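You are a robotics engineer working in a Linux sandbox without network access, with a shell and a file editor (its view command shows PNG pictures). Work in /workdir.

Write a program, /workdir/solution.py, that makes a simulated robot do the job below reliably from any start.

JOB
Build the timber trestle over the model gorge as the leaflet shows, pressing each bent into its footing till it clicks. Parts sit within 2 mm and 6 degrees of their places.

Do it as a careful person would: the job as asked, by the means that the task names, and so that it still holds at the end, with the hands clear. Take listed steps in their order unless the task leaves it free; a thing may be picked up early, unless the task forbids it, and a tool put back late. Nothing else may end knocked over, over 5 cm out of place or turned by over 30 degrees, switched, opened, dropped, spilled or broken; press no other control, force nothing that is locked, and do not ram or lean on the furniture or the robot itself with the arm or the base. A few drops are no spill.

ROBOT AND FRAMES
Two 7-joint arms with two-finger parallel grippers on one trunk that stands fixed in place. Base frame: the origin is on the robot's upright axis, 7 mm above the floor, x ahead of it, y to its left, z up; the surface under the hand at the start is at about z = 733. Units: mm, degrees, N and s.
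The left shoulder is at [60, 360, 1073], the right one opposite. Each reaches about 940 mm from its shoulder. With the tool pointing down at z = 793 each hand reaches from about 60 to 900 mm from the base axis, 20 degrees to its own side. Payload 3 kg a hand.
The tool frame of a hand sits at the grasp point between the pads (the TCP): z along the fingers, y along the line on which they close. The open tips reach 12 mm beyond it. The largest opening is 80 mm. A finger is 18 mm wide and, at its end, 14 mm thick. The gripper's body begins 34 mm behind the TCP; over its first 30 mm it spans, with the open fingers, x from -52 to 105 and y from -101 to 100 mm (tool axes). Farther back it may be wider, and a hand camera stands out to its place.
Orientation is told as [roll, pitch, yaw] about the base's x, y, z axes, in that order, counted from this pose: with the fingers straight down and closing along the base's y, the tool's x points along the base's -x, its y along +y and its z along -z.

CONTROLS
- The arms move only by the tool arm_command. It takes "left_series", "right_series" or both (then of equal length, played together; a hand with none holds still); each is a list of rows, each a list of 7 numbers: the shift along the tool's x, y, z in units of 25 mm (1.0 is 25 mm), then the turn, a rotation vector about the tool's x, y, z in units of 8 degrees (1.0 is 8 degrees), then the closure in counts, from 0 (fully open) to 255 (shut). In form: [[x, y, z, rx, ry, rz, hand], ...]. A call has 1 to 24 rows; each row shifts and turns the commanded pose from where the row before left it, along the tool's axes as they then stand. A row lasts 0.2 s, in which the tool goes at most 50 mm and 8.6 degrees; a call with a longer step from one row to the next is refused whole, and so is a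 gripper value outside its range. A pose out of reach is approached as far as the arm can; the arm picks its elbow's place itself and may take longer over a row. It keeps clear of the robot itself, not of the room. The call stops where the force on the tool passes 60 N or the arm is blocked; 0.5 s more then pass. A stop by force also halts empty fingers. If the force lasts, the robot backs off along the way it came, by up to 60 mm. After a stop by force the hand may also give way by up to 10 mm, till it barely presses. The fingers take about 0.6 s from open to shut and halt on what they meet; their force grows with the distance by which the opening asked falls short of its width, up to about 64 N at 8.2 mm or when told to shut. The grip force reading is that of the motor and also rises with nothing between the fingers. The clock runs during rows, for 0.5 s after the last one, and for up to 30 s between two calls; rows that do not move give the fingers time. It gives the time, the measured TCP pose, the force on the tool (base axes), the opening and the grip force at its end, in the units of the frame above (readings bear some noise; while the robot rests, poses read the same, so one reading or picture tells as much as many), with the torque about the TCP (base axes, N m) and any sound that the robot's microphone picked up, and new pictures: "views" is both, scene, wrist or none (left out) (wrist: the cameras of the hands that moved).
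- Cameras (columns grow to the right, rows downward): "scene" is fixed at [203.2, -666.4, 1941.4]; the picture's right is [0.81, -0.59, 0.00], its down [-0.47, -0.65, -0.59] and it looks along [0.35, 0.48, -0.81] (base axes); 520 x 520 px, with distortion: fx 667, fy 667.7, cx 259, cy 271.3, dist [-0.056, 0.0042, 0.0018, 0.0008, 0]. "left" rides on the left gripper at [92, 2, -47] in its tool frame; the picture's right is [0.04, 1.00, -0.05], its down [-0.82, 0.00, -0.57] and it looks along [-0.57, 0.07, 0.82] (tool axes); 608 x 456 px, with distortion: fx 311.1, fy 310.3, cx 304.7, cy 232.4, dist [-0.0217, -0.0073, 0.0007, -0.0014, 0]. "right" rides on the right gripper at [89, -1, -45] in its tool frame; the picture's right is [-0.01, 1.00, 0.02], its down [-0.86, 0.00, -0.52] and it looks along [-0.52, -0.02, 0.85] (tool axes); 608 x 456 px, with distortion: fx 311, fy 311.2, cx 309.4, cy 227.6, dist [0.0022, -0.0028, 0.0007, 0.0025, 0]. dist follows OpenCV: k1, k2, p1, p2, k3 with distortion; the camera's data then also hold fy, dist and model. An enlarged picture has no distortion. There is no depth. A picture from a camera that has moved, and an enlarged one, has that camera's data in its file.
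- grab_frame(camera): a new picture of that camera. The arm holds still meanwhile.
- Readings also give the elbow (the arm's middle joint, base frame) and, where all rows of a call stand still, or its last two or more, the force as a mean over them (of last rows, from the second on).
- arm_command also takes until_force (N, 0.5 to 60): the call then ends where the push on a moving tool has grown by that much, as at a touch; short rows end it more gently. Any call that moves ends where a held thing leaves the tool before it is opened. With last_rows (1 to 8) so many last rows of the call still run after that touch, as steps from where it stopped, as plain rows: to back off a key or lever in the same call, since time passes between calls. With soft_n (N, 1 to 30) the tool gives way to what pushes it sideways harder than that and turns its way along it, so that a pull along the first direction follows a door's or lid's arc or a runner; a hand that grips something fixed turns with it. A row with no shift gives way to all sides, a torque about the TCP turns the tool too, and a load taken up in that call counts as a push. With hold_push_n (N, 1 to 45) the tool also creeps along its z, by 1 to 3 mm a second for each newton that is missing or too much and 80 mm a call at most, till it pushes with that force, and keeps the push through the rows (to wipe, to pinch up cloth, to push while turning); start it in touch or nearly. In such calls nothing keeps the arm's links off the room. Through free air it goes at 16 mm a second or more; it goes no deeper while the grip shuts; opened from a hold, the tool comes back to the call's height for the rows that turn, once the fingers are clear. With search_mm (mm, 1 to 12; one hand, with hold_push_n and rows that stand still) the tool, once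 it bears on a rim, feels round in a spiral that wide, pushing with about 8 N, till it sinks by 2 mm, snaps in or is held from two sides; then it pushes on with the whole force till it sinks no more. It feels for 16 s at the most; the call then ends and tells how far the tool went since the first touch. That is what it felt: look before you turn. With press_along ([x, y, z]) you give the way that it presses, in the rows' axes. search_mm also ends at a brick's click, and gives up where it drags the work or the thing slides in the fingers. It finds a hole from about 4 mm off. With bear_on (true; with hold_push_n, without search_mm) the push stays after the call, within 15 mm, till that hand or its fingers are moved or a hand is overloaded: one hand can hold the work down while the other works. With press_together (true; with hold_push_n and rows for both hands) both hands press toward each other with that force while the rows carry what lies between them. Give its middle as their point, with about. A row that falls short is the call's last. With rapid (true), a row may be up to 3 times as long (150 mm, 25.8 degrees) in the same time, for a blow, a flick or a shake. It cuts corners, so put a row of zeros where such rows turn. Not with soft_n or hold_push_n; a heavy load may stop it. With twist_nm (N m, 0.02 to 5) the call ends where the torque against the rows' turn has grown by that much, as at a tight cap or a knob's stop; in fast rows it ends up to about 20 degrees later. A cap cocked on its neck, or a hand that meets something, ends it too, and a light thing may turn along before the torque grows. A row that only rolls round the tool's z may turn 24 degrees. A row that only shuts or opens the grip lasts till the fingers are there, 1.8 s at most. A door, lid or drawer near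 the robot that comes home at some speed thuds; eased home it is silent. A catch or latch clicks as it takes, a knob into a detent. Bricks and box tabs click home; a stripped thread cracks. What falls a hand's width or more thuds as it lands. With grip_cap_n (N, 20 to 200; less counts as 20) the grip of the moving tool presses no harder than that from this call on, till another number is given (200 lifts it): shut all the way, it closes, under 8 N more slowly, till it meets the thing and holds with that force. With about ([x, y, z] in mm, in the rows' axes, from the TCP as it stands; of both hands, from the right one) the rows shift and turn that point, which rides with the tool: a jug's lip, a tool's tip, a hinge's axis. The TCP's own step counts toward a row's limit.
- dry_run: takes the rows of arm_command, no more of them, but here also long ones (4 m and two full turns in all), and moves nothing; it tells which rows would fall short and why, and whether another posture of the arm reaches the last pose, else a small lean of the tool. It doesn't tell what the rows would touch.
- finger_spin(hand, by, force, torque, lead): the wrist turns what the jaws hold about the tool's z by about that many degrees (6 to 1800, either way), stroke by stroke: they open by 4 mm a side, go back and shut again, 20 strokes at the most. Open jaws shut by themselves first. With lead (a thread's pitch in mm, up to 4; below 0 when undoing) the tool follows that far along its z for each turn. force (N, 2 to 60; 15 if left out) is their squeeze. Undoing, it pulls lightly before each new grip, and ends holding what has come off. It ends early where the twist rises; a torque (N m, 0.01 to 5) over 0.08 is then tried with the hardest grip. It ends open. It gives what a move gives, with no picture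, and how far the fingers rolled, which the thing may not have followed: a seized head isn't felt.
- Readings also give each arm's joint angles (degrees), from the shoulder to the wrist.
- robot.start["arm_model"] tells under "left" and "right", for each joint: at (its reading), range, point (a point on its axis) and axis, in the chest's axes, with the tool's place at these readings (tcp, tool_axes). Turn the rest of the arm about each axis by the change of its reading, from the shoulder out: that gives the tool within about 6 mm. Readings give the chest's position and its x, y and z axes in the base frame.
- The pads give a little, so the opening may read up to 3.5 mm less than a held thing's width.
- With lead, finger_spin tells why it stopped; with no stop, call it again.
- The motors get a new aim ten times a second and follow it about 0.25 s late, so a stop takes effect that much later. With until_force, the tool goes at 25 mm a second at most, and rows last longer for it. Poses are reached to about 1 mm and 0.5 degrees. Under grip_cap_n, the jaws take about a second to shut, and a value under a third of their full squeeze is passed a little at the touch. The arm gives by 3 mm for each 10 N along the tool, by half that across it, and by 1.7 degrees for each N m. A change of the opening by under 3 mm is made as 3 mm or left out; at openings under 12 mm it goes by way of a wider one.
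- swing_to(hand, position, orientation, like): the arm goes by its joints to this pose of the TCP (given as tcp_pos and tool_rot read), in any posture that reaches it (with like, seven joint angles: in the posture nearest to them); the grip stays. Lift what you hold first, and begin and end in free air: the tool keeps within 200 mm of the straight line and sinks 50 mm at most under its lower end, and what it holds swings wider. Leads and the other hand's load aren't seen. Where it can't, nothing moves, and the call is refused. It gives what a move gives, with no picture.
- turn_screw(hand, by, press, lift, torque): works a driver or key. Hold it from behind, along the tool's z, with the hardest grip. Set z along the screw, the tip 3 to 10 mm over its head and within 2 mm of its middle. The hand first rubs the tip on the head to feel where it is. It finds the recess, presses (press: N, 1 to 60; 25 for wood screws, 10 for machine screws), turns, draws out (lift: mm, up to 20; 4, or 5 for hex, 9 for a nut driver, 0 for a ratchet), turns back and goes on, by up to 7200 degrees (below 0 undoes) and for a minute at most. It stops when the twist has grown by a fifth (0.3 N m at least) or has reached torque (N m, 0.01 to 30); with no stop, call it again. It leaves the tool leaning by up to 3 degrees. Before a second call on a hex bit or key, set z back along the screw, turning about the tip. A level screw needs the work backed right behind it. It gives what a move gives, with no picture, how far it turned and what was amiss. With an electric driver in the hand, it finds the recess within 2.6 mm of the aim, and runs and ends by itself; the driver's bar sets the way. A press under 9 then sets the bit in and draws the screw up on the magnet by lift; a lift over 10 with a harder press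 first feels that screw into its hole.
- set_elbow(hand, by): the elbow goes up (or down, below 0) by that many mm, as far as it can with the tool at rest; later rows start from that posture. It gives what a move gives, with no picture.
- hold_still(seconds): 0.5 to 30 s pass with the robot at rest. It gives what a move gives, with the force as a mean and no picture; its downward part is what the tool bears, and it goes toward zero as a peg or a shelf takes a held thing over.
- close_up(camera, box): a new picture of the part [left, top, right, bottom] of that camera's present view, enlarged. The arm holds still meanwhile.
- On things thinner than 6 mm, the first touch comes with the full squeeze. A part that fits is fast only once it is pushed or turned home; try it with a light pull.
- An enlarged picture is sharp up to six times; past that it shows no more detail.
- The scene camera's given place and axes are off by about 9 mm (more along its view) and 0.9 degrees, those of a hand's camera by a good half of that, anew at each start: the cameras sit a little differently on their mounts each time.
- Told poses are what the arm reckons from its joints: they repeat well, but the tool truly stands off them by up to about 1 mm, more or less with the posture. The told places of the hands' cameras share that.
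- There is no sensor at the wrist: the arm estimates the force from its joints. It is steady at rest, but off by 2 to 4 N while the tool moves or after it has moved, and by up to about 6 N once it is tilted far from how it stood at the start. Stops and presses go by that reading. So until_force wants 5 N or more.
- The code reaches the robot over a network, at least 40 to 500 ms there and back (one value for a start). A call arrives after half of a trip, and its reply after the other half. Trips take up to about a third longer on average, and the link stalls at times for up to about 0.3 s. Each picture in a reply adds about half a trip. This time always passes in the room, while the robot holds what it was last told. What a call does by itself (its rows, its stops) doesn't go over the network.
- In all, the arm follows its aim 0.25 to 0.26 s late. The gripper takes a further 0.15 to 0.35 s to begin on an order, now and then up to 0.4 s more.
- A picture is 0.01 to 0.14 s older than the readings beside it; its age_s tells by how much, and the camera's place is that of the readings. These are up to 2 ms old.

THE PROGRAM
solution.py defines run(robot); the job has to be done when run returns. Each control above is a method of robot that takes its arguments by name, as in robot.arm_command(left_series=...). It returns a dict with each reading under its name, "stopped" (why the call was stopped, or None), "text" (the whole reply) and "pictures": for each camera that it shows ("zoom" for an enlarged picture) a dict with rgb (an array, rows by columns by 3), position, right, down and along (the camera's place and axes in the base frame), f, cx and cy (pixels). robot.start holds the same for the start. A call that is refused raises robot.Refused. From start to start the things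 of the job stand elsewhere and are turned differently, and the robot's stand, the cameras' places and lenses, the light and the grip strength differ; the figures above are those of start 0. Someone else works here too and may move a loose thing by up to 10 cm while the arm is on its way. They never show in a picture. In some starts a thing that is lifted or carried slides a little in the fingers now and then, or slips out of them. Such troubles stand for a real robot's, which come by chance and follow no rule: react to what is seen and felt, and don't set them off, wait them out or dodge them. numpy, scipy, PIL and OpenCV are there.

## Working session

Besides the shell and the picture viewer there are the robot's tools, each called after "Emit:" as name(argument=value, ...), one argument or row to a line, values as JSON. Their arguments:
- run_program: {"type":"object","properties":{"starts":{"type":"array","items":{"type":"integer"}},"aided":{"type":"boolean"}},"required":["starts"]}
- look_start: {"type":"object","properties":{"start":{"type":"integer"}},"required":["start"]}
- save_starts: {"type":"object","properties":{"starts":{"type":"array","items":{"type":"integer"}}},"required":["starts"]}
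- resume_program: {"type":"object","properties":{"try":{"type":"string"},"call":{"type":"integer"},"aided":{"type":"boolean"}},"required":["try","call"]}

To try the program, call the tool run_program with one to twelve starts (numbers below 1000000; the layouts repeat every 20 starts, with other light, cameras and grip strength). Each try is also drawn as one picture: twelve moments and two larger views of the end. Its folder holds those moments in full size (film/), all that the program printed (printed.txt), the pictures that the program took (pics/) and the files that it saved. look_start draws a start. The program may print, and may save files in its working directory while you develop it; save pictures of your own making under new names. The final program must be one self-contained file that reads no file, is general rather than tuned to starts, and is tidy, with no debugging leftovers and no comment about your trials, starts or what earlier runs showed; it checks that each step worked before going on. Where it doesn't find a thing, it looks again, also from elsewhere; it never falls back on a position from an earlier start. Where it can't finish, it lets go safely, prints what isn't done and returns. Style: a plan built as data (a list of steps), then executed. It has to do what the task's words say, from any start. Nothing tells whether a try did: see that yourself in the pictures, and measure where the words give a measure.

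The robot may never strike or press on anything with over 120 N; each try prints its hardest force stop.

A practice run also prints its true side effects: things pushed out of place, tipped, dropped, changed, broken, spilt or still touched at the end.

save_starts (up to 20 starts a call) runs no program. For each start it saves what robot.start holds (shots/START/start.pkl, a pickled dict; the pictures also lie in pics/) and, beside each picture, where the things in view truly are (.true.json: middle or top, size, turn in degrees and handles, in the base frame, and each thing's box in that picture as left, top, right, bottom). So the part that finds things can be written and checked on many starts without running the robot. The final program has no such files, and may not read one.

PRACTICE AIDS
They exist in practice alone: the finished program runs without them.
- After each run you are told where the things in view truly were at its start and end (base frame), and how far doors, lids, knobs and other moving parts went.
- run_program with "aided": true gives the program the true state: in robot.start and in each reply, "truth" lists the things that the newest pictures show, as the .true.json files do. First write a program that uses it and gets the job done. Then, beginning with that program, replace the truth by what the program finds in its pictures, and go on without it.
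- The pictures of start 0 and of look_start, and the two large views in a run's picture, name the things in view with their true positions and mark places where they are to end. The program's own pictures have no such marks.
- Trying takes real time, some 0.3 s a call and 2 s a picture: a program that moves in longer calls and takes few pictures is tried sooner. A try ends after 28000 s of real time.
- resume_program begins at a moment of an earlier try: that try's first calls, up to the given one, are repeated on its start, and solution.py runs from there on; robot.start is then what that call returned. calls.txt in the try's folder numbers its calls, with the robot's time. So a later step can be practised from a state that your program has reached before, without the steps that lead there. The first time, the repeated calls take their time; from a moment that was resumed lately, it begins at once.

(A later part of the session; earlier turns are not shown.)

```bash
cd /workdir; cat src/40_arm.py; cat dev/rec.py
```

```text
# ---------------------------------------------------------------- the arms

DOWN = pose(turn=np.diag([-1.0, 1.0, -1.0]))
PAD_MIDDLE = 3.0
WRIST_LENGTH, WRIST_OFFSET = 207.0, 88.0
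FINGER_TIP = 11.8
FULL_OPENING = 80.0
HARDEST_PRESS = 50.0
PARK, PARK_POSTURE = (330, 500, 1070), [-27, -35, 0, 150, 0, 65, -27]


class Setback(Exception):
    """Something did not work; the step may be tried again."""


class Failure(Exception):
    """The job cannot be finished."""


def tool_pose(at, yaw=0.0, pitch=0.0, roll=0.0):
    return pose(at) @ turned(z=yaw) @ turned(y=pitch) @ turned(x=roll) @ DOWN


def tilt(tool):
    return lean(tool @ DOWN)


def finger_solids(opening):
    half = opening / 2
    finger = [block(18, 14.2, -5.5, FINGER_TIP, (0, half + 7.1)),
              np.array([ring(21, 9, -22, (0, half + 21)), ring(18, 7, -5.5, (0, half + 11))]),
              block(21, 14.5, -34, -22, (0, half + 18.3))]
    return [solid * (1, side, 1) for solid in finger for side in (-1, 1)]


def body_solids(mount):
    """The gripper's body, the box on its back, the camera, and the wrist."""
    return [block(42, 204, -125, -34), block(62, 70, -110, -75), block(24, 40, -82, -43, (-41, 0)),
            apply(mount, block(30, 30, -35, 0)), drum(90, 90, -160, -110, 8), drum(60, 60, -290, -160, 8)]


class Arm:
    """One arm. at: its measured tool pose; aim: the commanded one; wound: how far its upper arm is twisted."""

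    def __init__(self, robot, name, clicks):
        self.robot, self.name, self.clicks = robot, name, clicks
        self.side = 1 if name == "left" else -1
        start = robot.start
        self.shoulder = np.add(start["chest position"], start["arm_model"][name]["point"][0])
        self.park = tool_pose(np.multiply(PARK, (1, self.side, 1)))
        self.note(start)
        self.aim, self.closure = self.at, 0
        self.frame = View(start["pictures"][name])
        self.told_mount = inverse(self.at) @ self.frame.told
        self.correction, self.grey = np.eye(4), None

    @property
    def mount(self):
        return self.told_mount @ self.correction

    def note(self, reply):
        roll, pitch, yaw = reply[f"{self.name}_tool_rot"]
        self.at = tool_pose(reply[f"{self.name}_tcp_pos"], yaw, pitch, roll)
        self.opening = reply[f"{self.name}_width"]
        self.force = np.array(reply[f"{self.name}_force"])
        self.wound = abs(reply[f"{self.name}_joint angles"][2])
        self.listen(reply)

    def listen(self, reply):
        self.clicks += [line for line in reply["text"].splitlines()
                        if line.startswith("heard") and ("snap" in line or "click" in line)]

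    # What it can reach

    def effort(self, tools, most=712):
        """The price of tool poses by the posture that they need; infinite out of reach."""
        x, y, z = np.moveaxis(np.einsum("...i,...ij->...j", self.shoulder - tools[..., :3, 3], tools[..., :3, :3]), -1, 0)
        stretch = np.hypot(np.hypot(x, y) - WRIST_OFFSET, z + WRIST_LENGTH)
        last_joint = (self.side * np.degrees(np.arctan2(y, x)) + 225) % 360 - 225
        slant = np.degrees(np.arccos(np.clip(-tools[..., 2, 2], -1, 1)))
        price = (0.2 * slant + 0.3 * np.maximum(slant - 45, 0) + 0.025 * np.abs(last_joint)
                 + 0.15 * np.maximum(stretch - 670, 0) + np.maximum(stretch - 704, 0))
        return np.where((stretch > 260) & (stretch < most) & (np.abs(last_joint + 45) < 152) & (slant < 72), price, np.inf)

    def reaches(self, tool):
        return self.effort(tool, 697) < np.inf

    def retreats(self, point):
        """Ever longer shifts that bring the point towards the arm."""
        return np.outer(np.arange(0, 400, 25), unit((self.shoulder - point) * (1, 1, 0)) + (0, 0, 0.15))

    def attitude(self, T):
        """The tool's tilt vector and its yaw, the latter on the branch that the last joint can turn to."""
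        axis = np.cross((0, 0, -1), T[:3, 2])
        tipped = unit(axis) * tilt(T)
        x, y, _ = T[:3, 3] - self.shoulder
        bearing = np.degrees(np.arctan2(y, x))
        yaw = heading(turned(*-tipped) @ T @ DOWN)
        return np.array([*tipped[:2], bearing + self.side * ((self.side * (yaw - bearing) + 225) % 360 - 225)])

    def line(self, A, B, step=45.0):
        """Poses after A up to B, each a row's length from the one before."""
        a, b = (np.r_[T[:3, 3], self.attitude(T)] for T in (A, B))
        count = int(max(np.linalg.norm((b - a)[:3]) / step, (np.linalg.norm((b - a)[3:5]) + abs(b[5] - a[5])) / 8)) + 1
        return [pose(v[:3]) @ turned(*v[3:5]) @ turned(z=v[5]) @ DOWN for v in np.linspace(a, b, count + 1)[1:]]

    def path(self, *targets, step=45.0):
        return [T for A, B in itertools.pairwise([self.aim, *targets]) for T in self.line(A, B, step)]

    def series(self, poses):
        steps = [inverse(A) @ B for A, B in itertools.pairwise([self.aim, *poses])]
        return {f"{self.name}_series": [[*(T[:3, 3] / 25).tolist(), *(spin_of(T) / 8).tolist(), self.closure] for T in steps]}

    def can_follow(self, *targets):
        """Asks the robot whether the arm gets through these poses."""
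        lines = [self.line(A, B) for A, B in itertools.pairwise([self.aim, *targets])]
        stride = sum(map(len, lines)) // (24 - len(lines)) + 1
        try:
            reply = self.robot.dry_run(**self.series([T for line in lines for T in line[::-stride][::-1]]))
        except self.robot.Refused:
            return False
        self.listen(reply)
        return "fall short" not in reply["text"]

    # Moving

    def follow(self, poses, **options):
        """Go through the poses, a row each. False if it was to go until a touch, and that ended it."""
        for first in range(0, len(poses), 24):
            some = poses[first:first + 24]
            reply = self.robot.arm_command(**self.series(some), **options)
            self.note(reply)
            rested = len(some) > 3 and some[-4] is some[-1]
            behind = np.any(np.greater(gap(self.at, some[-1]), (2.5, 1.2) if rested else (20, 6)))
            cut_short = reply["stopped"] or "out of reach" in reply["text"]
            self.aim = self.at if cut_short or behind else some[-1]
            if reply["stopped"] and "until_force" in options:
                return False
            if cut_short:
                raise Setback(reply["stopped"] or f"the {self.name} arm fell short")
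        return True

    def go(self, *targets, step=45.0, rest=0, **options):
        """Go through the targets; with rows of rest, ease into the last one."""
        poses = [self.aim, *self.path(*targets, step=step)]
        if rest:
            poses[-1:] = [*(between(*poses[-2:], share) for share in (0.55, 0.85)), *poses[-1:] * (rest + 1)]
        return self.follow(poses[1:], **options)

    def unwind(self):
        """Go to the parking place by the joints, into the posture with the elbow on top."""
        self.note(self.robot.swing_to(hand=self.name, position=self.park[:3, 3].tolist(), orientation=[0, 0, 0],
                                      like=PARK_POSTURE))
        self.aim = self.at

    def settle(self, target):
        """Come down to the target, and allow for the lag that the joints' friction leaves."""
        above = shift(z=4) @ target
        for _ in range(3):
            self.follow([*self.line(self.aim, above, 8), above, *self.line(above, target, 1.1), target])
            distance, angle = gap(self.at, target)
            say('     settle', self.at[:3, 3] - target[:3, 3], round(angle, 2))
            self.aim = between(target, self.at, 1.0 if distance > 1 else 0.5)
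            if distance < 0.8 and angle < 0.6:
                return

    def lower(self, target, force, beyond=12.0):
        """Go straight down through the target until the force has grown by that much. True if it did."""
        height = self.aim[2, 3] - target[2, 3]
        heights = np.linspace(height, -beyond, int(np.clip(height + beyond, 2, 24)))
        if self.follow([shift(z=z) @ target for z in heights], until_force=force):
            return False
        self.aim = shift(z=self.at[2, 3] - target[2, 3]) @ target
        return True

    def press(self, target):
        """Touch the target and press ever harder until something clicks. The arm's sideways give is steered out."""
        free = self.force
        if not self.lower(target, 6, 16):
            return
        touch = self.aim
        way = 0.32 * unit((self.shoulder - target[:3, 3]) * (1, 1, 0)) - (0, 0, 1)
        for _ in range(14):
            force = self.force - free
            say('     press', self.at[:3, 3] - target[:3, 3], force)
            if self.clicks or force[2] > HARDEST_PRESS:
                break
            deeper = pose(3.5 * way + force * (0.25, 0.25, 0)) @ self.aim
            self.follow([between(self.aim, deeper, 0.5), deeper])
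        self.go(touch, step=6)

    def move_fingers(self, opening):
        self.set_opening(opening)
        self.follow([self.aim] * 3)

    def set_opening(self, opening):
        """Takes effect with the next move."""
        self.closure = round(255 * (1 - min(opening, FULL_OPENING) / FULL_OPENING))

    # Looking

    def facing(self, target, distance, yaw, pitch, roll):
        """The tool pose of that attitude in which the camera faces the target from that distance."""
        turn = tool_pose((0, 0, 0), yaw, pitch, roll)
        return pose(target - apply(turn @ self.mount @ turned(x=6), (0, 0, distance))) @ turn

    def view_poses(self, eye, target):
        """The tool poses in reach that put the camera at the eye, facing the target; the handiest first."""
        along = unit(target - eye)
        right = unit(np.cross((1, 0, 0), along))
        facing = pose(eye, np.c_[right, np.cross(along, right), along])
        poses = [facing @ turned(z=roll) @ turned(x=-6) @ inverse(self.mount) for roll in range(0, 360, 10)]
        yaw = self.attitude(self.aim)[2]
        return sorted((T for T in poses if self.reaches(T) and tilt(T) < 45),
                      key=lambda T: tilt(T) + 0.2 * abs(self.attitude(T)[2] - yaw))

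    def shoot(self, points=None, margin=8.0):
        """A picture, enlarged as far as the points with a margin in mm still fit in."""
        size = self.frame.size.astype(float)
        middle, extent = size / 2, size
        if points is not None:
            local = apply(inverse(self.at @ self.mount), points)
            pixels = np.clip(self.frame.flat(local), 0, size)
            needed = np.ptp(pixels, axis=0) + 2 * margin * self.frame.f / max(local[:, 2].mean(), 50)
            extent = size * np.clip((needed / size).max(), 1 / 6, 1)
            middle = np.clip((pixels.min(0) + pixels.max(0)) / 2, extent / 2, size - extent / 2)
        box = np.r_[middle - extent / 2, middle + extent / 2].round().astype(int).tolist()
        reply = self.robot.close_up(camera=self.name, box=box)
        self.listen(reply)
        view = View(reply["pictures"]["zoom"], self.correction, self.grey)
        self.at = view.told @ inverse(self.told_mount)
        view.covers.append((Shape(finger_solids(self.opening), drawn=0), self.at, 1.0))
        return view



# ---- development recorder (not part of the final program)
import pickle as _pk, time as _time
np.set_printoptions(precision=2,suppress=True,linewidth=200)
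_LIMIT=3600;_OUT=[];_LOG=[];_TXT=[];_B=[];_T0=_time.time()
def say(*a): _TXT.append(f'[{len(_LOG):3} {_time.time()-_T0:4.0f}] '+' '.join(map(str,a)))
_print=print
def print(*a): say('!!',*a);_print(*a)
_shoot=Arm.shoot
def _rec_shoot(self,*a,**k):
    b=self.at;v=_shoot(self,*a,**k);s=_B[0].site
    _LOG.append(dict(arm=self.name,told=v.told,f=v.f,centre=v.centre,at=self.at,opening=self.opening,correction=self.correction,grey=v.grey,fits=[],truth=_TR[-1],
        site=s and (s.at,s.scale,s.leaflet and s.leaflet.solids,[(p.kind.name,p.at,p.built) for p in s.parts])))
    v.number=len(_LOG)
    return v
Arm.shoot=_rec_shoot
_fit_edges=fit_edges
def fit_edges(sights,poses_of,*a,**k):
    f=_fit_edges(sights,poses_of,*a,**k)
    for (v,shape,_),T in zip(sights,poses_of(f.values)):
        if hasattr(v,'number'): _LOG[v.number-1]['fits'].append((shape.radius,T,f.score))
    return f
_init=Surveyor.__init__
def _rec_init(self,robot): _B.append(self);_init(self,robot)
Surveyor.__init__=_rec_init
_follow=Arm.follow;_note=Arm.note
def _rec_note(self,reply):
    _note(self,reply);self.text=reply['text'];self.joints=[reply[n+'_joint angles'] for n in ('left','right')],[reply[n+'_elbow'] for n in ('left','right')];self.heard=' '.join(l for l in self.text.splitlines() if l.startswith('heard'))
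Arm.note=_rec_note
def _rec_follow(self,poses,**o):
    if _time.time()-_T0>_LIMIT and not _OUT: _OUT.append(1);raise Failure('DEV TIME LIMIT')
    r=_follow(self,poses,**o)
    if self.stopped and 'as was asked' not in self.stopped or not self.stopped and (gap(self.at,poses[-1])[0]>6 and len(poses)>2) or self.heard and 'snap' not in self.heard or 'short' in self.text:
        say('   ** MOVE',self.name,self.stopped,self.heard,self.at[:3,3],poses[-1][:3,3],self.attitude(poses[-1]),self.force,self.opening,self.joints if self.stopped else '',[l for l in self.text.splitlines() if 'short' in l])
    return r
Arm.follow=_rec_follow
_find=Site.find_parts
def _rec_find(self,*a,**k):
    r=_find(self,*a,**k);say('   found',*[f'{p.kind.name[:5]}{p.middle.round().astype(int).tolist()}L{lean(p.at):.0f}:{p.fit.score:.2f}' for p in r]);return r
Site.find_parts=_rec_find
_run=run
_TR=[None]
class _Proxy:
    def __init__(s,r): s.r=r
    def __getattr__(s,n): return getattr(s.r,n)
    def close_up(s,**k):
        x=s.r.close_up(**k);_TR.append(x.get('truth'));return x
def run(robot):
    robot=_Proxy(robot)
    try: _run(robot)
    finally:
        s=_B[0].site
        _pk.dump(dict(views=_LOG,truth=robot.start.get('truth'),extra=None,clutter=s and s.clutter.heights[::3,::3].astype(np.float16)),open('log.pkl','wb'))
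        say('cpu',_time.process_time());open('log.txt','w').write('\n'.join(_TXT)+'\n')
```

```bash
cd /workdir; cat src/80_build.py
```

```text
# ---------------------------------------------------------------- building

# Shifts with which a part is offered to its place, one after the other.
OFFERS = ((0, 0), (0, 0), (0, 0), (0.7, 0), (-0.7, 0), (0, 0.7), (0, -0.7))


class Builder(Surveyor):
    """Takes the parts and builds them in."""

    def __init__(self, robot):
        super().__init__(robot)
        self.plan, self.failed_takes = [], []
        self.held = None

    # Taking, carrying and setting down

    def first_possible(self, grasps):
        """The cheapest of the grasps that the arm can go through with. Those like a failed one cost more."""
        for grasp in grasps:
            grasp.price += sum(20 * np.all(np.less(gap(grasp.take, take), (3, 12))) for take in self.failed_takes)
        for grasp in sorted(grasps, key=lambda grasp: grasp.price):
            above = shift(z=100) @ grasp.take
            self.make_room(grasp.arm)
            if grasp.arm.can_follow(above, grasp.take, above, shift(z=40) @ grasp.put, shift(z=-8) @ grasp.put):
                say('  GRASP', grasp.part.kind.name, grasp.arm.name, round(grasp.price), 'rough' * grasp.rough, 'from', grasp.part.middle.round(), round(lean(grasp.part.at)), grasp.arm.attitude(grasp.take).round(), grasp.arm.attitude(grasp.put).round(), round(grasp.width), round(grasp.opening - grasp.width), 'to', grasp.goal[:3, 3].round(), round(lean(grasp.goal)))
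                return grasp
            say('     dry run failed', round(grasp.price))
        return None

    def look_again(self, grasp):
        """From just above a part, check that it is still there and refine its pose."""
        arm, part, kind, covers = grasp.arm, grasp.part, grasp.part.kind, self.site.covers(grasp.part)
        arm.set_opening(FULL_OPENING)
        for rise in (50, 100, 160):
            self.travel(arm, shift(z=rise) @ grasp.take)
            view = arm.shoot(part.corners, 12)
            if view.sees(apply(part.at, kind.core), covers).mean() > 0.2:
                turn = np.degrees(1 / kind.shape.radius)
                at, fit = fit_part(kind, [view], part.at, (1, 1, 0.3, 0.2 * turn, 0.2 * turn, turn),
                                   (2.5, 1.5, 1, 0.6), covers, tries=3)
                say('   pregrasp', rise, fit.values[:6], round(fit.score, 2))
                if fit.score < 0.45:
                    part.doubt = FAR
                    raise Setback("it is no longer where it was")
                part.at = at
                return

    def pick(self, grasp):
        arm = grasp.arm
        grasp.part.sure = False
        self.look_again(grasp)
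        take = grasp.take
        way = unit((0, 0, 1) - take[2, 1] * take[:3, 1])
        arm.set_opening(grasp.opening)
        arm.settle(pose(22 * way) @ take)
        self.failed_takes.append(take)
        if not arm.go(pose(20 * way) @ take, take, step=4, rest=1, until_force=9):
            arm.go(pose(50 * way) @ arm.aim)
            raise Setback("the fingers met something")
        arm.move_fingers(0)
        say('   closed', apply(inverse(take), arm.at[:3, 3]), arm.opening, round(grasp.width, 1), arm.force)
        grasp.usual_hold = grasp.hold = grasp.hold @ pose(apply(inverse(take), arm.at[:3, 3]) * (1, 0, 1))
        if not grasp.holds() or not arm.go(shift(z=14) @ arm.aim, step=4, until_force=18):
            arm.move_fingers(max(grasp.opening, arm.opening + 2 * RELEASE_GAP))
            arm.go(pose(50 * way) @ arm.aim, step=15)
            raise Setback("it did not come up with the fingers")
        self.failed_takes.pop()
        self.held = grasp
        self.check_hold()

    def check_hold(self):
        """Keeps track of the carried part; if it is gone, it will be looked for below the hand."""
        grasp = self.held
        grasp.part.at = grasp.arm.at @ inverse(grasp.hold)
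        if grasp.arm.stopped:
            grasp.arm.move_fingers(0)
        if not grasp.holds():
            grasp.part.doubt = FAR
            raise Setback("it slipped in the fingers")

    def carry(self, rise):
        """Bring the part over its goal, with room to spare in case it turns in the fingers."""
        grasp, part = self.held, self.held.part
        load = apply(inverse(grasp.hold), part.kind.skin)
        load = np.concatenate([apply(turned(y=angle), load) for angle in (-6, 6)])
        for _ in range(3):
            arrived = self.travel(grasp.arm, shift(z=rise + part.kind.shape.radius / 10) @ grasp.put, load, part)
            self.check_hold()
            if arrived:
                return
        raise Setback("the way was blocked")

    def release(self):
        grasp, arm = self.held, self.held.arm
        self.held, grasp.part.at = None, arm.at @ inverse(grasp.hold)
        arm.move_fingers(max(grasp.width, arm.opening) + 2 * RELEASE_GAP)
        arm.follow([shift(z=rise) @ arm.aim for rise in (3, 8, 14, 22, 34, 50)])

    def set_down(self):
        """Put the part on the table."""
        grasp = self.held
        self.carry(12)
        grasp.arm.settle(shift(z=10) @ grasp.put)
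        grasp.arm.lower(grasp.put, 6)
        say('   set down', grasp.arm.at[:3, 3] - grasp.put[:3, 3], grasp.arm.opening)
        self.release()
        grasp.part.askew = False

    def let_go(self):
        """Lower whatever the hand still has onto a free spot, however it hangs in the fingers."""
        grasp = self.held
        if grasp is None or grasp.arm.opening < 1.5:
            self.held = None
            return
        arm, relief = grasp.arm, self.site.relief(grasp.part)
        tools = [(price, goal @ grasp.hold) for price, goal in resting_goals(self.site, relief, grasp.part)]
        tools = [(price + arm.effort(tool) + crowding(self.site, relief, arm, tool, [(0, grasp.width)])[0], tool)
                 for price, tool in tools]
        load = apply(inverse(grasp.hold), grasp.part.kind.skin)
        upright = tool_pose(free_spot(self.site, relief, grasp.part.kind) + (0, 0, max(FINGER_TIP, load[:, 2].max())))
        _, tool = min([*tools, (DEAREST, upright)], key=lambda option: option[0])
        self.travel(arm, shift(z=30) @ tool, load + (0, 0, 15), grasp.part)
        arm.lower(tool, 6)
        self.release()
        grasp.part.doubt = NEAR

    # Building in

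    def see_hold(self):
        """Measure where the part in the fingers is against the gorge, and so how it is held."""
        self.check_hold()
        grasp, arm, part, kind = self.held, self.held.arm, self.held.part, self.held.part.kind
        views, covers = self.views_under(arm, part), self.site.covers(part)
        turn = np.degrees(1 / min(kind.shape.radius, 50))

        def fit_held(hold):
            return fit_part(kind, views, arm.at @ inverse(hold), (1.5, 0.7, 1.5, 0.6 * turn, 2 * turn, 0.8 * turn),
                            (3, 2, 1.2, 0.7, 0.5), covers, pivot=arm.at @ shift(z=PAD_MIDDLE))

        at, fit = fit_held(grasp.usual_hold)
        slides = np.random.default_rng(0).normal(size=(50, 6)) * (1, 0, 0.6, 0, turn, 0) * np.c_[np.linspace(1.5, 7, 50)]
        holds = [*(roll @ grasp.hold for roll in kind.rolls), *(grasp.hold @ nudged(np.eye(4), slide) for slide in slides)]
        for k, hold in enumerate(holds):
            if fit.score < 0.72 - 0.004 * k:
                other_at, other = fit_held(hold)
                if other.score > max(fit.score + 0.05, 0.48) and other.evidence > fit.evidence:
                    at, fit, grasp.usual_hold = other_at, other, inverse(other_at) @ arm.at
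                    say('     slid', k, round(fit.score, 2))
        say('   in hand', (D := inverse(arm.at) @ at @ grasp.hold)[:3, 3], spin_of(D), np.round(fit.scores, 2), fit.counts, 'off', at[:3, 3] - grasp.goal[:3, 3], spin_of(at @ inverse(grasp.goal)))
        if fit.score < 0.42:
            raise Setback("it cannot be made out in the fingers")
        part.at, grasp.hold = at, inverse(at) @ arm.at

    def line_up(self, height):
        """Bring the part to a height over its goal, as the cameras see the two."""
        grasp, arm = self.held, self.held.arm
        for _ in range(4):
            before = grasp.put
            self.see_hold()
            if np.all(np.less(gap(shift(z=height) @ grasp.put, arm.at), (1.5, 1))) and gap(before, grasp.put)[0] < 0.6:
                return
            room, _ = crowding(self.site, self.site.relief(grasp.part), arm, shift(z=1.5) @ grasp.put, [(0, grasp.width + 2)])
            if arm.effort(grasp.put, 718) + room == np.inf:
                raise Setback("it has slid too far in the fingers")
            if gap(grasp.put, arm.at)[1] > 4:
                self.carry(height + 6)
            else:
                arm.settle(shift(z=height) @ grasp.put)

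    def seat(self, step):
        """Lower the part until it has gone into its place, and let go of it."""
        grasp, arm, depth = self.held, self.held.arm, step.depth * self.site.scale
        self.carry(depth + 8)
        clicks = len(self.clicks)
        for offer in OFFERS:
            self.line_up(depth + 2)
            target = shift(*offer) @ grasp.put
            arm.lower(target, 6)
            say('   touch', arm.at[:3, 3] - target[:3, 3], spin_of(arm.at @ inverse(target)), arm.force, len(self.clicks) - clicks)
            if depth - 2.2 < arm.at[2, 3] - target[2, 3] < depth + 1:
                arm.lower(target, 11)
                say('   again', arm.at[:3, 3] - target[:3, 3], spin_of(arm.at @ inverse(target)), arm.force, len(self.clicks) - clicks)
            if step.clicks and len(self.clicks) > clicks:
                break
            self.see_hold()
            if np.all(np.less(grasp.part.misfit(grasp.goal, 30), (1.3, depth - 1.3))):
                break
            arm.go(shift(z=depth + 3) @ arm.aim, step=2)
            arm.settle(shift(z=depth + 2) @ grasp.put)
        else:
            raise Setback("it does not go in")
        self.release()

    def press_home(self, grasp):
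        """Press on the top of a bent with the shut fingers, held straight down."""
        top = apply(grasp.goal, (0, 0, grasp.part.kind.shape.high[2] + FINGER_TIP))
        options = [(arm, tool_pose(top, heading(grasp.goal) + yaw)) for arm in self.arms for yaw in (0, 180)]
        arm, tool = min(options, key=lambda one: one[0].effort(one[1]) + 8 * (one[0] is not grasp.arm) + gap(one[1], one[0].aim)[1] / 30)
        arm.set_opening(0)
        self.travel(arm, shift(z=12) @ tool)
        arm.settle(shift(z=4) @ tool)
        arm.press(tool)
        arm.go(shift(z=45) @ arm.aim, step=12)
        return arm

    def check_place(self, part, goal, arm):
        """Look from two sides whether a part under that hand sits in its place."""
        turn = np.degrees(1 / part.kind.shape.radius)
        arm.move_fingers(FULL_OPENING)
        part.at, part.fit = fit_part(part.kind, self.views_under(arm, part), goal, (1, 1, 1, turn, turn, turn),
                                     (2.5, 1.5, 0.8, 0.5), self.site.covers(part), 8)
        part.askew = True
        say('   CHECK', part.fit.values[:6], np.round(part.fit.scores, 2), np.round(part.misfit(goal), 2))
        if part.fit.score < 0.4 or np.any(np.greater([*part.misfit(goal), gap(part.at, goal)[1]], (1.5, 1.5, 5))):
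            raise Setback("it does not sit right")

    # The actions of the plan. Each returns whether its step is done.

    def clear(self, step):
        """Move the loose parts of a kind to a free spot, if the trestle would later keep the hands from them."""
        site, kind = self.site, self.site.kinds[step.part]
        fits = [other for other in self.plan if other.action == "fit"]
        standing = [Part(site.kinds[other.part], site.place(other)) for other in fits[:fits.index(replace(step, action="fit"))]]

        def near(part):
            return min(np.linalg.norm((part.middle - other.middle)[:2]) for other in standing) < 150

        if not site.lacks(kind) and all(part.fit.score > 0.6 and not near(part) for part in site.loose(kind)):
            return True
        for part in filter(near, self.locate(kind, kind.count)):
            later = min((grasp.price for grasp in plan_moves(site, self.arms, part, site.place(step), standing)), default=DEAREST)
            if grasp := self.first_possible(plan_detours(site, site.relief(part), self.arms, part, later - 10)):
                self.pick(grasp)
                self.set_down()
                return False
        return True

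    def fit(self, step):
        """Take a part of the right kind and build it in; if need be, first put it where it is easier to take."""
        site, goal = self.site, self.site.place(step)
        parts = self.locate(site.kinds[step.part])
        grasp = self.first_possible([grasp for part in parts for grasp in plan_moves(site, self.arms, part, goal)])
        if not grasp:
            for part in parts:
                part.sure = False
            raise Setback("no hand can take it")
        self.pick(grasp)
        if gap(grasp.goal, goal)[0] > 1:
            self.set_down()
            return False
        clicks = len(self.clicks)
        self.seat(step)
        for _ in range(2):
            if step.clicks and len(self.clicks) == clicks:
                self.press_home(grasp)
        if not step.clicks:
            self.check_place(grasp.part, grasp.goal, grasp.arm)
        elif len(self.clicks) == clicks:
            grasp.part.askew = True
            raise Setback("it did not click")
        grasp.part.at, grasp.part.built = grasp.goal, True
        return True

    def check(self, step):
        """Look whether a part still sits in its place, and fit it anew if not."""
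        goal = self.site.place(step)
        part = next((part for part in self.site.parts if part.built and gap(part.at, goal)[0] < 1), None)
        if part is None:
            return self.fit(step)
        tool = tool_pose(goal[:3, 3] + (0, 0, 80), heading(goal), -8)
        arm = min(self.arms, key=lambda arm: arm.effort(tool))
        self.travel(arm, tool)
        place, part.built = part.at, False
        self.check_place(part, place, arm)
        part.at, part.built = place, True
        return True

    def execute(self, step):
        say('STEP', step)
        for _ in range(12):
            try:
                if getattr(self, step.action)(step):
                    return
            except Setback as setback:
                print(f"Setback ({step}): {setback}.")
                self.let_go()
                self.follow_board()
        raise Failure(f"it was not possible to {step}")

    def build(self):
        self.find_gorge()
        say('gorge', self.site.at[:3, 3], heading(self.site.at), self.site.scale, [round(s.weight ** .5, 2) for s in self.sightings])
        self.plan = make_plan(self.read_leaflet())
        self.site.find_clutter(self.survey())
        while self.plan:
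            self.execute(self.plan[0])
            del self.plan[0]


def run(robot):
    builder = Builder(robot)
    try:
        builder.build()
        print("The trestle is built.")
    except (Failure, robot.Refused) as failure:
        print(f"Stopped: {failure}. Not done: {'; '.join(map(str, builder.plan)) or 'the whole trestle'}.")
        builder.let_go()
    builder.make_room()
```

```bash
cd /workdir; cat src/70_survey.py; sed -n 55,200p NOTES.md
```

```text
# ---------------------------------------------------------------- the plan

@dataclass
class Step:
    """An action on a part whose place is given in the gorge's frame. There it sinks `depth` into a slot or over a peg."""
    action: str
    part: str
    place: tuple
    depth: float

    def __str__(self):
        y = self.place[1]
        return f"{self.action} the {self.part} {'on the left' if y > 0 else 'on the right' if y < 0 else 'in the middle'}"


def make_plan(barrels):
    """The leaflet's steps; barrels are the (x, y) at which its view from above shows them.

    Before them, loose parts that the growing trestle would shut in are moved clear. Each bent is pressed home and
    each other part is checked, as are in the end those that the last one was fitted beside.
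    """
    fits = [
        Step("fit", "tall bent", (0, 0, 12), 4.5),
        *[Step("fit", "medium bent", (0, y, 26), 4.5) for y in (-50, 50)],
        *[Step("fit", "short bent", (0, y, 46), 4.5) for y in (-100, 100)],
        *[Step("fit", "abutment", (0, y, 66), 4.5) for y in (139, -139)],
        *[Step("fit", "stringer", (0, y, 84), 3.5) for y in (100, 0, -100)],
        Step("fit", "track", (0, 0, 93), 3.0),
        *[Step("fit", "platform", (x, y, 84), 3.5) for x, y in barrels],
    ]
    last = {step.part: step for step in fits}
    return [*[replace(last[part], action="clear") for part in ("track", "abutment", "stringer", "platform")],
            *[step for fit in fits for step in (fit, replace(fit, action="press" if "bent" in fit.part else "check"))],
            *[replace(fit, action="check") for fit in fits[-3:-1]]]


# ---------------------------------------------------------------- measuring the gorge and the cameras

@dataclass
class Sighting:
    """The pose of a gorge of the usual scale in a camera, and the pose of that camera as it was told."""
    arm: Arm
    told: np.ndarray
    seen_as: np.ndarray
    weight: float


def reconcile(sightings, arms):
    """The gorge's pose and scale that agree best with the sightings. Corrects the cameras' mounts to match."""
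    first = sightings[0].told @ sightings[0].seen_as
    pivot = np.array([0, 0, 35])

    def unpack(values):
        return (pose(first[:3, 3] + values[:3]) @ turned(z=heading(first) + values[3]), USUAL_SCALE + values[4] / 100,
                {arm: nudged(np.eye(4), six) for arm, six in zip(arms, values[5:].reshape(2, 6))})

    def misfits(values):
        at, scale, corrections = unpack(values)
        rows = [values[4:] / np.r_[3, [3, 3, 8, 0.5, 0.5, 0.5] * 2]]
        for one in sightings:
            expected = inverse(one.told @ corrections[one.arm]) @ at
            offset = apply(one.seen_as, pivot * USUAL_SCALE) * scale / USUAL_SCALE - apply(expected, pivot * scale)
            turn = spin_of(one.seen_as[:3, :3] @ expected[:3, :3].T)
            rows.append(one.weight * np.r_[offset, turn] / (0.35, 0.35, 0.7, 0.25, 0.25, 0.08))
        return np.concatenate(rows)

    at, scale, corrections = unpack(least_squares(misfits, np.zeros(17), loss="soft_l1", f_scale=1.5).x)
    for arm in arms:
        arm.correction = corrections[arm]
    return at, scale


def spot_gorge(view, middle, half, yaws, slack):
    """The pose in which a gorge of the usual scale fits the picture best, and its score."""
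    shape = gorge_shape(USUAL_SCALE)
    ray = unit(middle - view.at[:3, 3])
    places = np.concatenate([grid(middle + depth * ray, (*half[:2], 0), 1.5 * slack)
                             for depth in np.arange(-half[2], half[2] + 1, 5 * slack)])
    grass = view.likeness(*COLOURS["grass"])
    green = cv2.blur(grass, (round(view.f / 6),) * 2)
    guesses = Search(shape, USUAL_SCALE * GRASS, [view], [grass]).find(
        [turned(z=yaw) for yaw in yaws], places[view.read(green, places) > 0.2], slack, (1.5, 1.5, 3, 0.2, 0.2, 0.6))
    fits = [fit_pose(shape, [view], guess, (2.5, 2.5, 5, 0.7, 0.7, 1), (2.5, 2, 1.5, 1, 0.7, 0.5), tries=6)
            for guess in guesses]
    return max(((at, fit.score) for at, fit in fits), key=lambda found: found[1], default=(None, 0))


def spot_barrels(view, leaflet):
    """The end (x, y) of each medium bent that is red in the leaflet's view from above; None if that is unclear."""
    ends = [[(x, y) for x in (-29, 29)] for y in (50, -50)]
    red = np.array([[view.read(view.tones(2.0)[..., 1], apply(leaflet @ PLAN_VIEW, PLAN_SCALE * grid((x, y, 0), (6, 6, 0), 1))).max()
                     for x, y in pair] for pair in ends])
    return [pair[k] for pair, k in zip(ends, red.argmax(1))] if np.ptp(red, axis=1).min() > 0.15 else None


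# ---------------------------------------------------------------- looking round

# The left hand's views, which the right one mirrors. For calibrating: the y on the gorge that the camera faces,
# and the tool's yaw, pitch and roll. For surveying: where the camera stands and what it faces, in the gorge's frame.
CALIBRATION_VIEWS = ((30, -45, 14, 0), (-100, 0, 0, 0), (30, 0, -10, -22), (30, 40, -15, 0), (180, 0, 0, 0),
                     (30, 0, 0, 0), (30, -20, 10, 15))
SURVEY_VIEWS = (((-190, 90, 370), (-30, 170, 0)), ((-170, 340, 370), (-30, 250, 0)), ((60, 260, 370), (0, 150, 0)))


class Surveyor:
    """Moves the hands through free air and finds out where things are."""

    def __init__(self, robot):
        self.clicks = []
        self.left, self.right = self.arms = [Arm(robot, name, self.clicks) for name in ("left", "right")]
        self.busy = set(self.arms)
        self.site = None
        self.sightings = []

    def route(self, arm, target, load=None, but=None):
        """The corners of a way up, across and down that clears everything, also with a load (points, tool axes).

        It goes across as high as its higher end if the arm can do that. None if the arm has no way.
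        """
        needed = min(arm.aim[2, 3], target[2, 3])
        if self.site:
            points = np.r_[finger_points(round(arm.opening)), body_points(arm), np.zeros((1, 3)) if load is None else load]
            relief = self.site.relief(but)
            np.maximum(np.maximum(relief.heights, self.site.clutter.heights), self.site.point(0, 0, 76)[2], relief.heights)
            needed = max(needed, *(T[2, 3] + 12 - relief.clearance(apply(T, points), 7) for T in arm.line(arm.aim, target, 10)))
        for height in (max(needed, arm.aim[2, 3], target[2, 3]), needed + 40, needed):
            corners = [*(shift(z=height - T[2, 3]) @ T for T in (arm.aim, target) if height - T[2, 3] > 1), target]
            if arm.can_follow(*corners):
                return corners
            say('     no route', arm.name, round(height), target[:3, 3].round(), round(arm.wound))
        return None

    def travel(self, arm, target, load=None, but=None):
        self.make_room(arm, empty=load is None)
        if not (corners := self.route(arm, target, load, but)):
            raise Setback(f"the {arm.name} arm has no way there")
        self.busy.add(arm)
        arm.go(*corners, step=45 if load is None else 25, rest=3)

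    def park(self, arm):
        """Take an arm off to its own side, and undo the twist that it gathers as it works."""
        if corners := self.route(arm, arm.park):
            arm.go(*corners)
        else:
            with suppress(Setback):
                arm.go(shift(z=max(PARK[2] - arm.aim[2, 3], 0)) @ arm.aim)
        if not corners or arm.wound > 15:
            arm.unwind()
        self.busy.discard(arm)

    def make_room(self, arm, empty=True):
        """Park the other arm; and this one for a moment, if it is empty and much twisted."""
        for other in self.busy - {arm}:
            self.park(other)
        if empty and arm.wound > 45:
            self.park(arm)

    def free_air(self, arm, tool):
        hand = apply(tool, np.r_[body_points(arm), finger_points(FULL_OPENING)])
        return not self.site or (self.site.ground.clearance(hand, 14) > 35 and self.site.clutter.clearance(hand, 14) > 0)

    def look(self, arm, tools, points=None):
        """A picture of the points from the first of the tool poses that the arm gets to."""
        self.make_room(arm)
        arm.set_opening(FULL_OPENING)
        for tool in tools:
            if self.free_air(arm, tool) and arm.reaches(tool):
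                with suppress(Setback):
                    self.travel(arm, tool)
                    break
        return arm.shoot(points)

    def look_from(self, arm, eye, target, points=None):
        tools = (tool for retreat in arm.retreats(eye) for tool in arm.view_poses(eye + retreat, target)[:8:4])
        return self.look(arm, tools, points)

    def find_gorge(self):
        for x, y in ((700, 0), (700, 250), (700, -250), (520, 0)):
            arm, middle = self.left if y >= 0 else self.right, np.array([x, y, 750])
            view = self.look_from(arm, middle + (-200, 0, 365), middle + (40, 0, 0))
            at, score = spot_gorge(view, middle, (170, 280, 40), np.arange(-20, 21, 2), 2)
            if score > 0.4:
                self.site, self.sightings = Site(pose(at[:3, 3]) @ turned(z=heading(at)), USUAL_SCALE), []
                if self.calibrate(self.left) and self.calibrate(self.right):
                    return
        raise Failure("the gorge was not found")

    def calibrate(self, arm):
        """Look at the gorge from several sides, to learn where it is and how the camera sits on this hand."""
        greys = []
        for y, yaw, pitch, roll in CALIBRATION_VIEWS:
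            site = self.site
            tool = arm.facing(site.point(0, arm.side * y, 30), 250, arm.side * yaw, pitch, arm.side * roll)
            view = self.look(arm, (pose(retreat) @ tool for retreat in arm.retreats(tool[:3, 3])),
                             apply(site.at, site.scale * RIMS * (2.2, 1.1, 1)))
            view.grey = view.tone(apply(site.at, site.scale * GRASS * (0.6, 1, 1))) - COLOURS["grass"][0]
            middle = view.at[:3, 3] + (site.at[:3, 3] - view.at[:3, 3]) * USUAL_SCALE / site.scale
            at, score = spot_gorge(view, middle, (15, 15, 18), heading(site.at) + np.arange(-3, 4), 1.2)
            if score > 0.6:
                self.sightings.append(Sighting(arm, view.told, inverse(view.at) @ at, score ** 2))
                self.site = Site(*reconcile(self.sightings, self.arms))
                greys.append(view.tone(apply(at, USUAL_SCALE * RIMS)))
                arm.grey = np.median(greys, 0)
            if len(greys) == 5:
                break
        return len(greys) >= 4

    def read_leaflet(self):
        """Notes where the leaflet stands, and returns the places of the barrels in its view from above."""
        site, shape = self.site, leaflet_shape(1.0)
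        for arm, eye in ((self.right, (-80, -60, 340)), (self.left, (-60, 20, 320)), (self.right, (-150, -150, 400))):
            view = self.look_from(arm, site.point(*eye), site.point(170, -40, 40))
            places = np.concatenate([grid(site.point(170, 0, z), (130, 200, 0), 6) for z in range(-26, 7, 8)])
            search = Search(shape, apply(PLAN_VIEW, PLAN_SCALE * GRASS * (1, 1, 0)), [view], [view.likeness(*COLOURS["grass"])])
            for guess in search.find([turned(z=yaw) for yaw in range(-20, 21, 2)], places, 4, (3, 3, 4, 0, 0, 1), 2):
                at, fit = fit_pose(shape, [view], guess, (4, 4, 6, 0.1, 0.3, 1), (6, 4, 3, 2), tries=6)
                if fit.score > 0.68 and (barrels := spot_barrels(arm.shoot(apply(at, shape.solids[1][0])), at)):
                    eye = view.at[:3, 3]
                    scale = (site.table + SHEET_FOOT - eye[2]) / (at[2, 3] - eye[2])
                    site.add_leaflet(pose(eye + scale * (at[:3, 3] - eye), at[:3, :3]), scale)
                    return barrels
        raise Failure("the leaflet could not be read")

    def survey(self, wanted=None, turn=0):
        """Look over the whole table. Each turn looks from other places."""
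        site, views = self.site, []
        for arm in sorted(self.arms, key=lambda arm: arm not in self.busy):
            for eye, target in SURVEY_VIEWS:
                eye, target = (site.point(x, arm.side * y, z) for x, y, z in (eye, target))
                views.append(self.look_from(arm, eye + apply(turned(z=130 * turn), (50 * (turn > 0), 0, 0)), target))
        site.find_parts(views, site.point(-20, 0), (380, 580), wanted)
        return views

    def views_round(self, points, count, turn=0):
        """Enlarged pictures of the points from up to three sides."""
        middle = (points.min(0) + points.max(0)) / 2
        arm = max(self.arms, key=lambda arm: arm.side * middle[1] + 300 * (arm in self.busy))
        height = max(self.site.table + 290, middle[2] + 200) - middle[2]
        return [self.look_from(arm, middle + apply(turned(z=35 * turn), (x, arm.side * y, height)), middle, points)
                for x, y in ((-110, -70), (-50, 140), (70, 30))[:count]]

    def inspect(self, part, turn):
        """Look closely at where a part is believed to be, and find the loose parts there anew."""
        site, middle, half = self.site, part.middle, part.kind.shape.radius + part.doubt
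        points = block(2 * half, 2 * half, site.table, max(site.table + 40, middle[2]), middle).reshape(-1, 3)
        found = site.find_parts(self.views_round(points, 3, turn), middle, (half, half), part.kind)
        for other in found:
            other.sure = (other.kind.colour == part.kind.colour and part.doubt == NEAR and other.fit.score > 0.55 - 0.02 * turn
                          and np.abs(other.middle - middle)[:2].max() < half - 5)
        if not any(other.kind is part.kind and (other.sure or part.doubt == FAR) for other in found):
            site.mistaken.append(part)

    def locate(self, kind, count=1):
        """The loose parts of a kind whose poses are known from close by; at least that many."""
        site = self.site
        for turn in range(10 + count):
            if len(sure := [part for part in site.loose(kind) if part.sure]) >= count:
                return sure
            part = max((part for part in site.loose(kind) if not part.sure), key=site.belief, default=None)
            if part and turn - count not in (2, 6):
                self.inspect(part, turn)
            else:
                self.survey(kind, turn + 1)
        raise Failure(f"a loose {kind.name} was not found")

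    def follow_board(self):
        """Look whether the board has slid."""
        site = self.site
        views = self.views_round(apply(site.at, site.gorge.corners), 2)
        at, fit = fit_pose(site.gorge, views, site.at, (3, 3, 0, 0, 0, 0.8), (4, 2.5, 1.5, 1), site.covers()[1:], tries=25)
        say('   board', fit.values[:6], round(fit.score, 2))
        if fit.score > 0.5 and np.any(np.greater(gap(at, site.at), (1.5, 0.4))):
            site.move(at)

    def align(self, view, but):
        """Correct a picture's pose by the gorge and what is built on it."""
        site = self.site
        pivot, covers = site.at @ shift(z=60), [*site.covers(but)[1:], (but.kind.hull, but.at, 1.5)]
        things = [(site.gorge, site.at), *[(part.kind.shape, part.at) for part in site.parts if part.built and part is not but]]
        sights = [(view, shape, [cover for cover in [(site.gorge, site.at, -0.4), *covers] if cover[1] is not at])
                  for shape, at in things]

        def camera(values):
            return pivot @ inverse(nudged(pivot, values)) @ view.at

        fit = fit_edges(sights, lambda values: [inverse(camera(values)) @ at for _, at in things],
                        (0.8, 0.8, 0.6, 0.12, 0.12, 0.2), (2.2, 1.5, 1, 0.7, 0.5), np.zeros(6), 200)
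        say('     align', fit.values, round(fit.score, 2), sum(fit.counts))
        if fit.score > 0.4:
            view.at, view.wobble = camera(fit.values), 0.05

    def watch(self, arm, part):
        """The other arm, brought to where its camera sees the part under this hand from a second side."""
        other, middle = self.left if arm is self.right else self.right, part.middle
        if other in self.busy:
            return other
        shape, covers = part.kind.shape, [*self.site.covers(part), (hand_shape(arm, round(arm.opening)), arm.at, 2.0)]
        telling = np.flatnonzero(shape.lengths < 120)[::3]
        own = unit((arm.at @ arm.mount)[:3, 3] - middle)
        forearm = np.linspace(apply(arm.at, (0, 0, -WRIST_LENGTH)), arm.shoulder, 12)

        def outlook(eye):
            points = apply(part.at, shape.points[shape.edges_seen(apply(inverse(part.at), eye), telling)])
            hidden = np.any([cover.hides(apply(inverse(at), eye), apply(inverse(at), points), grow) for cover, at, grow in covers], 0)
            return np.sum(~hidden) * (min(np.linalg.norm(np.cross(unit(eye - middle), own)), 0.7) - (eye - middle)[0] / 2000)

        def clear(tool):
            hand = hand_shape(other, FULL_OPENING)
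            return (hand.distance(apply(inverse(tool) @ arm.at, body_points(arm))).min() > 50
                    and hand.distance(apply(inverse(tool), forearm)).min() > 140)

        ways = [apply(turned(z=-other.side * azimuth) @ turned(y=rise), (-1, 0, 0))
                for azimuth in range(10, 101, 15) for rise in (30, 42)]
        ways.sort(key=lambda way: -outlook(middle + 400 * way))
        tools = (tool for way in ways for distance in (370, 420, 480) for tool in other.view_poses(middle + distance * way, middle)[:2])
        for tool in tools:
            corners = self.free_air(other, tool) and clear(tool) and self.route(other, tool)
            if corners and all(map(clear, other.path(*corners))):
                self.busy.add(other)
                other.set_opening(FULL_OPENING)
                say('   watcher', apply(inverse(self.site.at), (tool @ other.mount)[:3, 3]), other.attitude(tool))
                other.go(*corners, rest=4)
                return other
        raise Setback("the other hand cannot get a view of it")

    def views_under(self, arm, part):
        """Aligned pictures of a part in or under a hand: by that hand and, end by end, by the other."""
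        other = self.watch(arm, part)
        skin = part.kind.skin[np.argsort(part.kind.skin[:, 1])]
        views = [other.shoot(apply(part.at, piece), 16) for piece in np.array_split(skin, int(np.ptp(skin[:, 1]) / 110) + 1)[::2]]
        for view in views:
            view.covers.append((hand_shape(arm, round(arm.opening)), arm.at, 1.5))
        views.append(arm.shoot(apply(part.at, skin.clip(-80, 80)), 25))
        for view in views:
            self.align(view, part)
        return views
```

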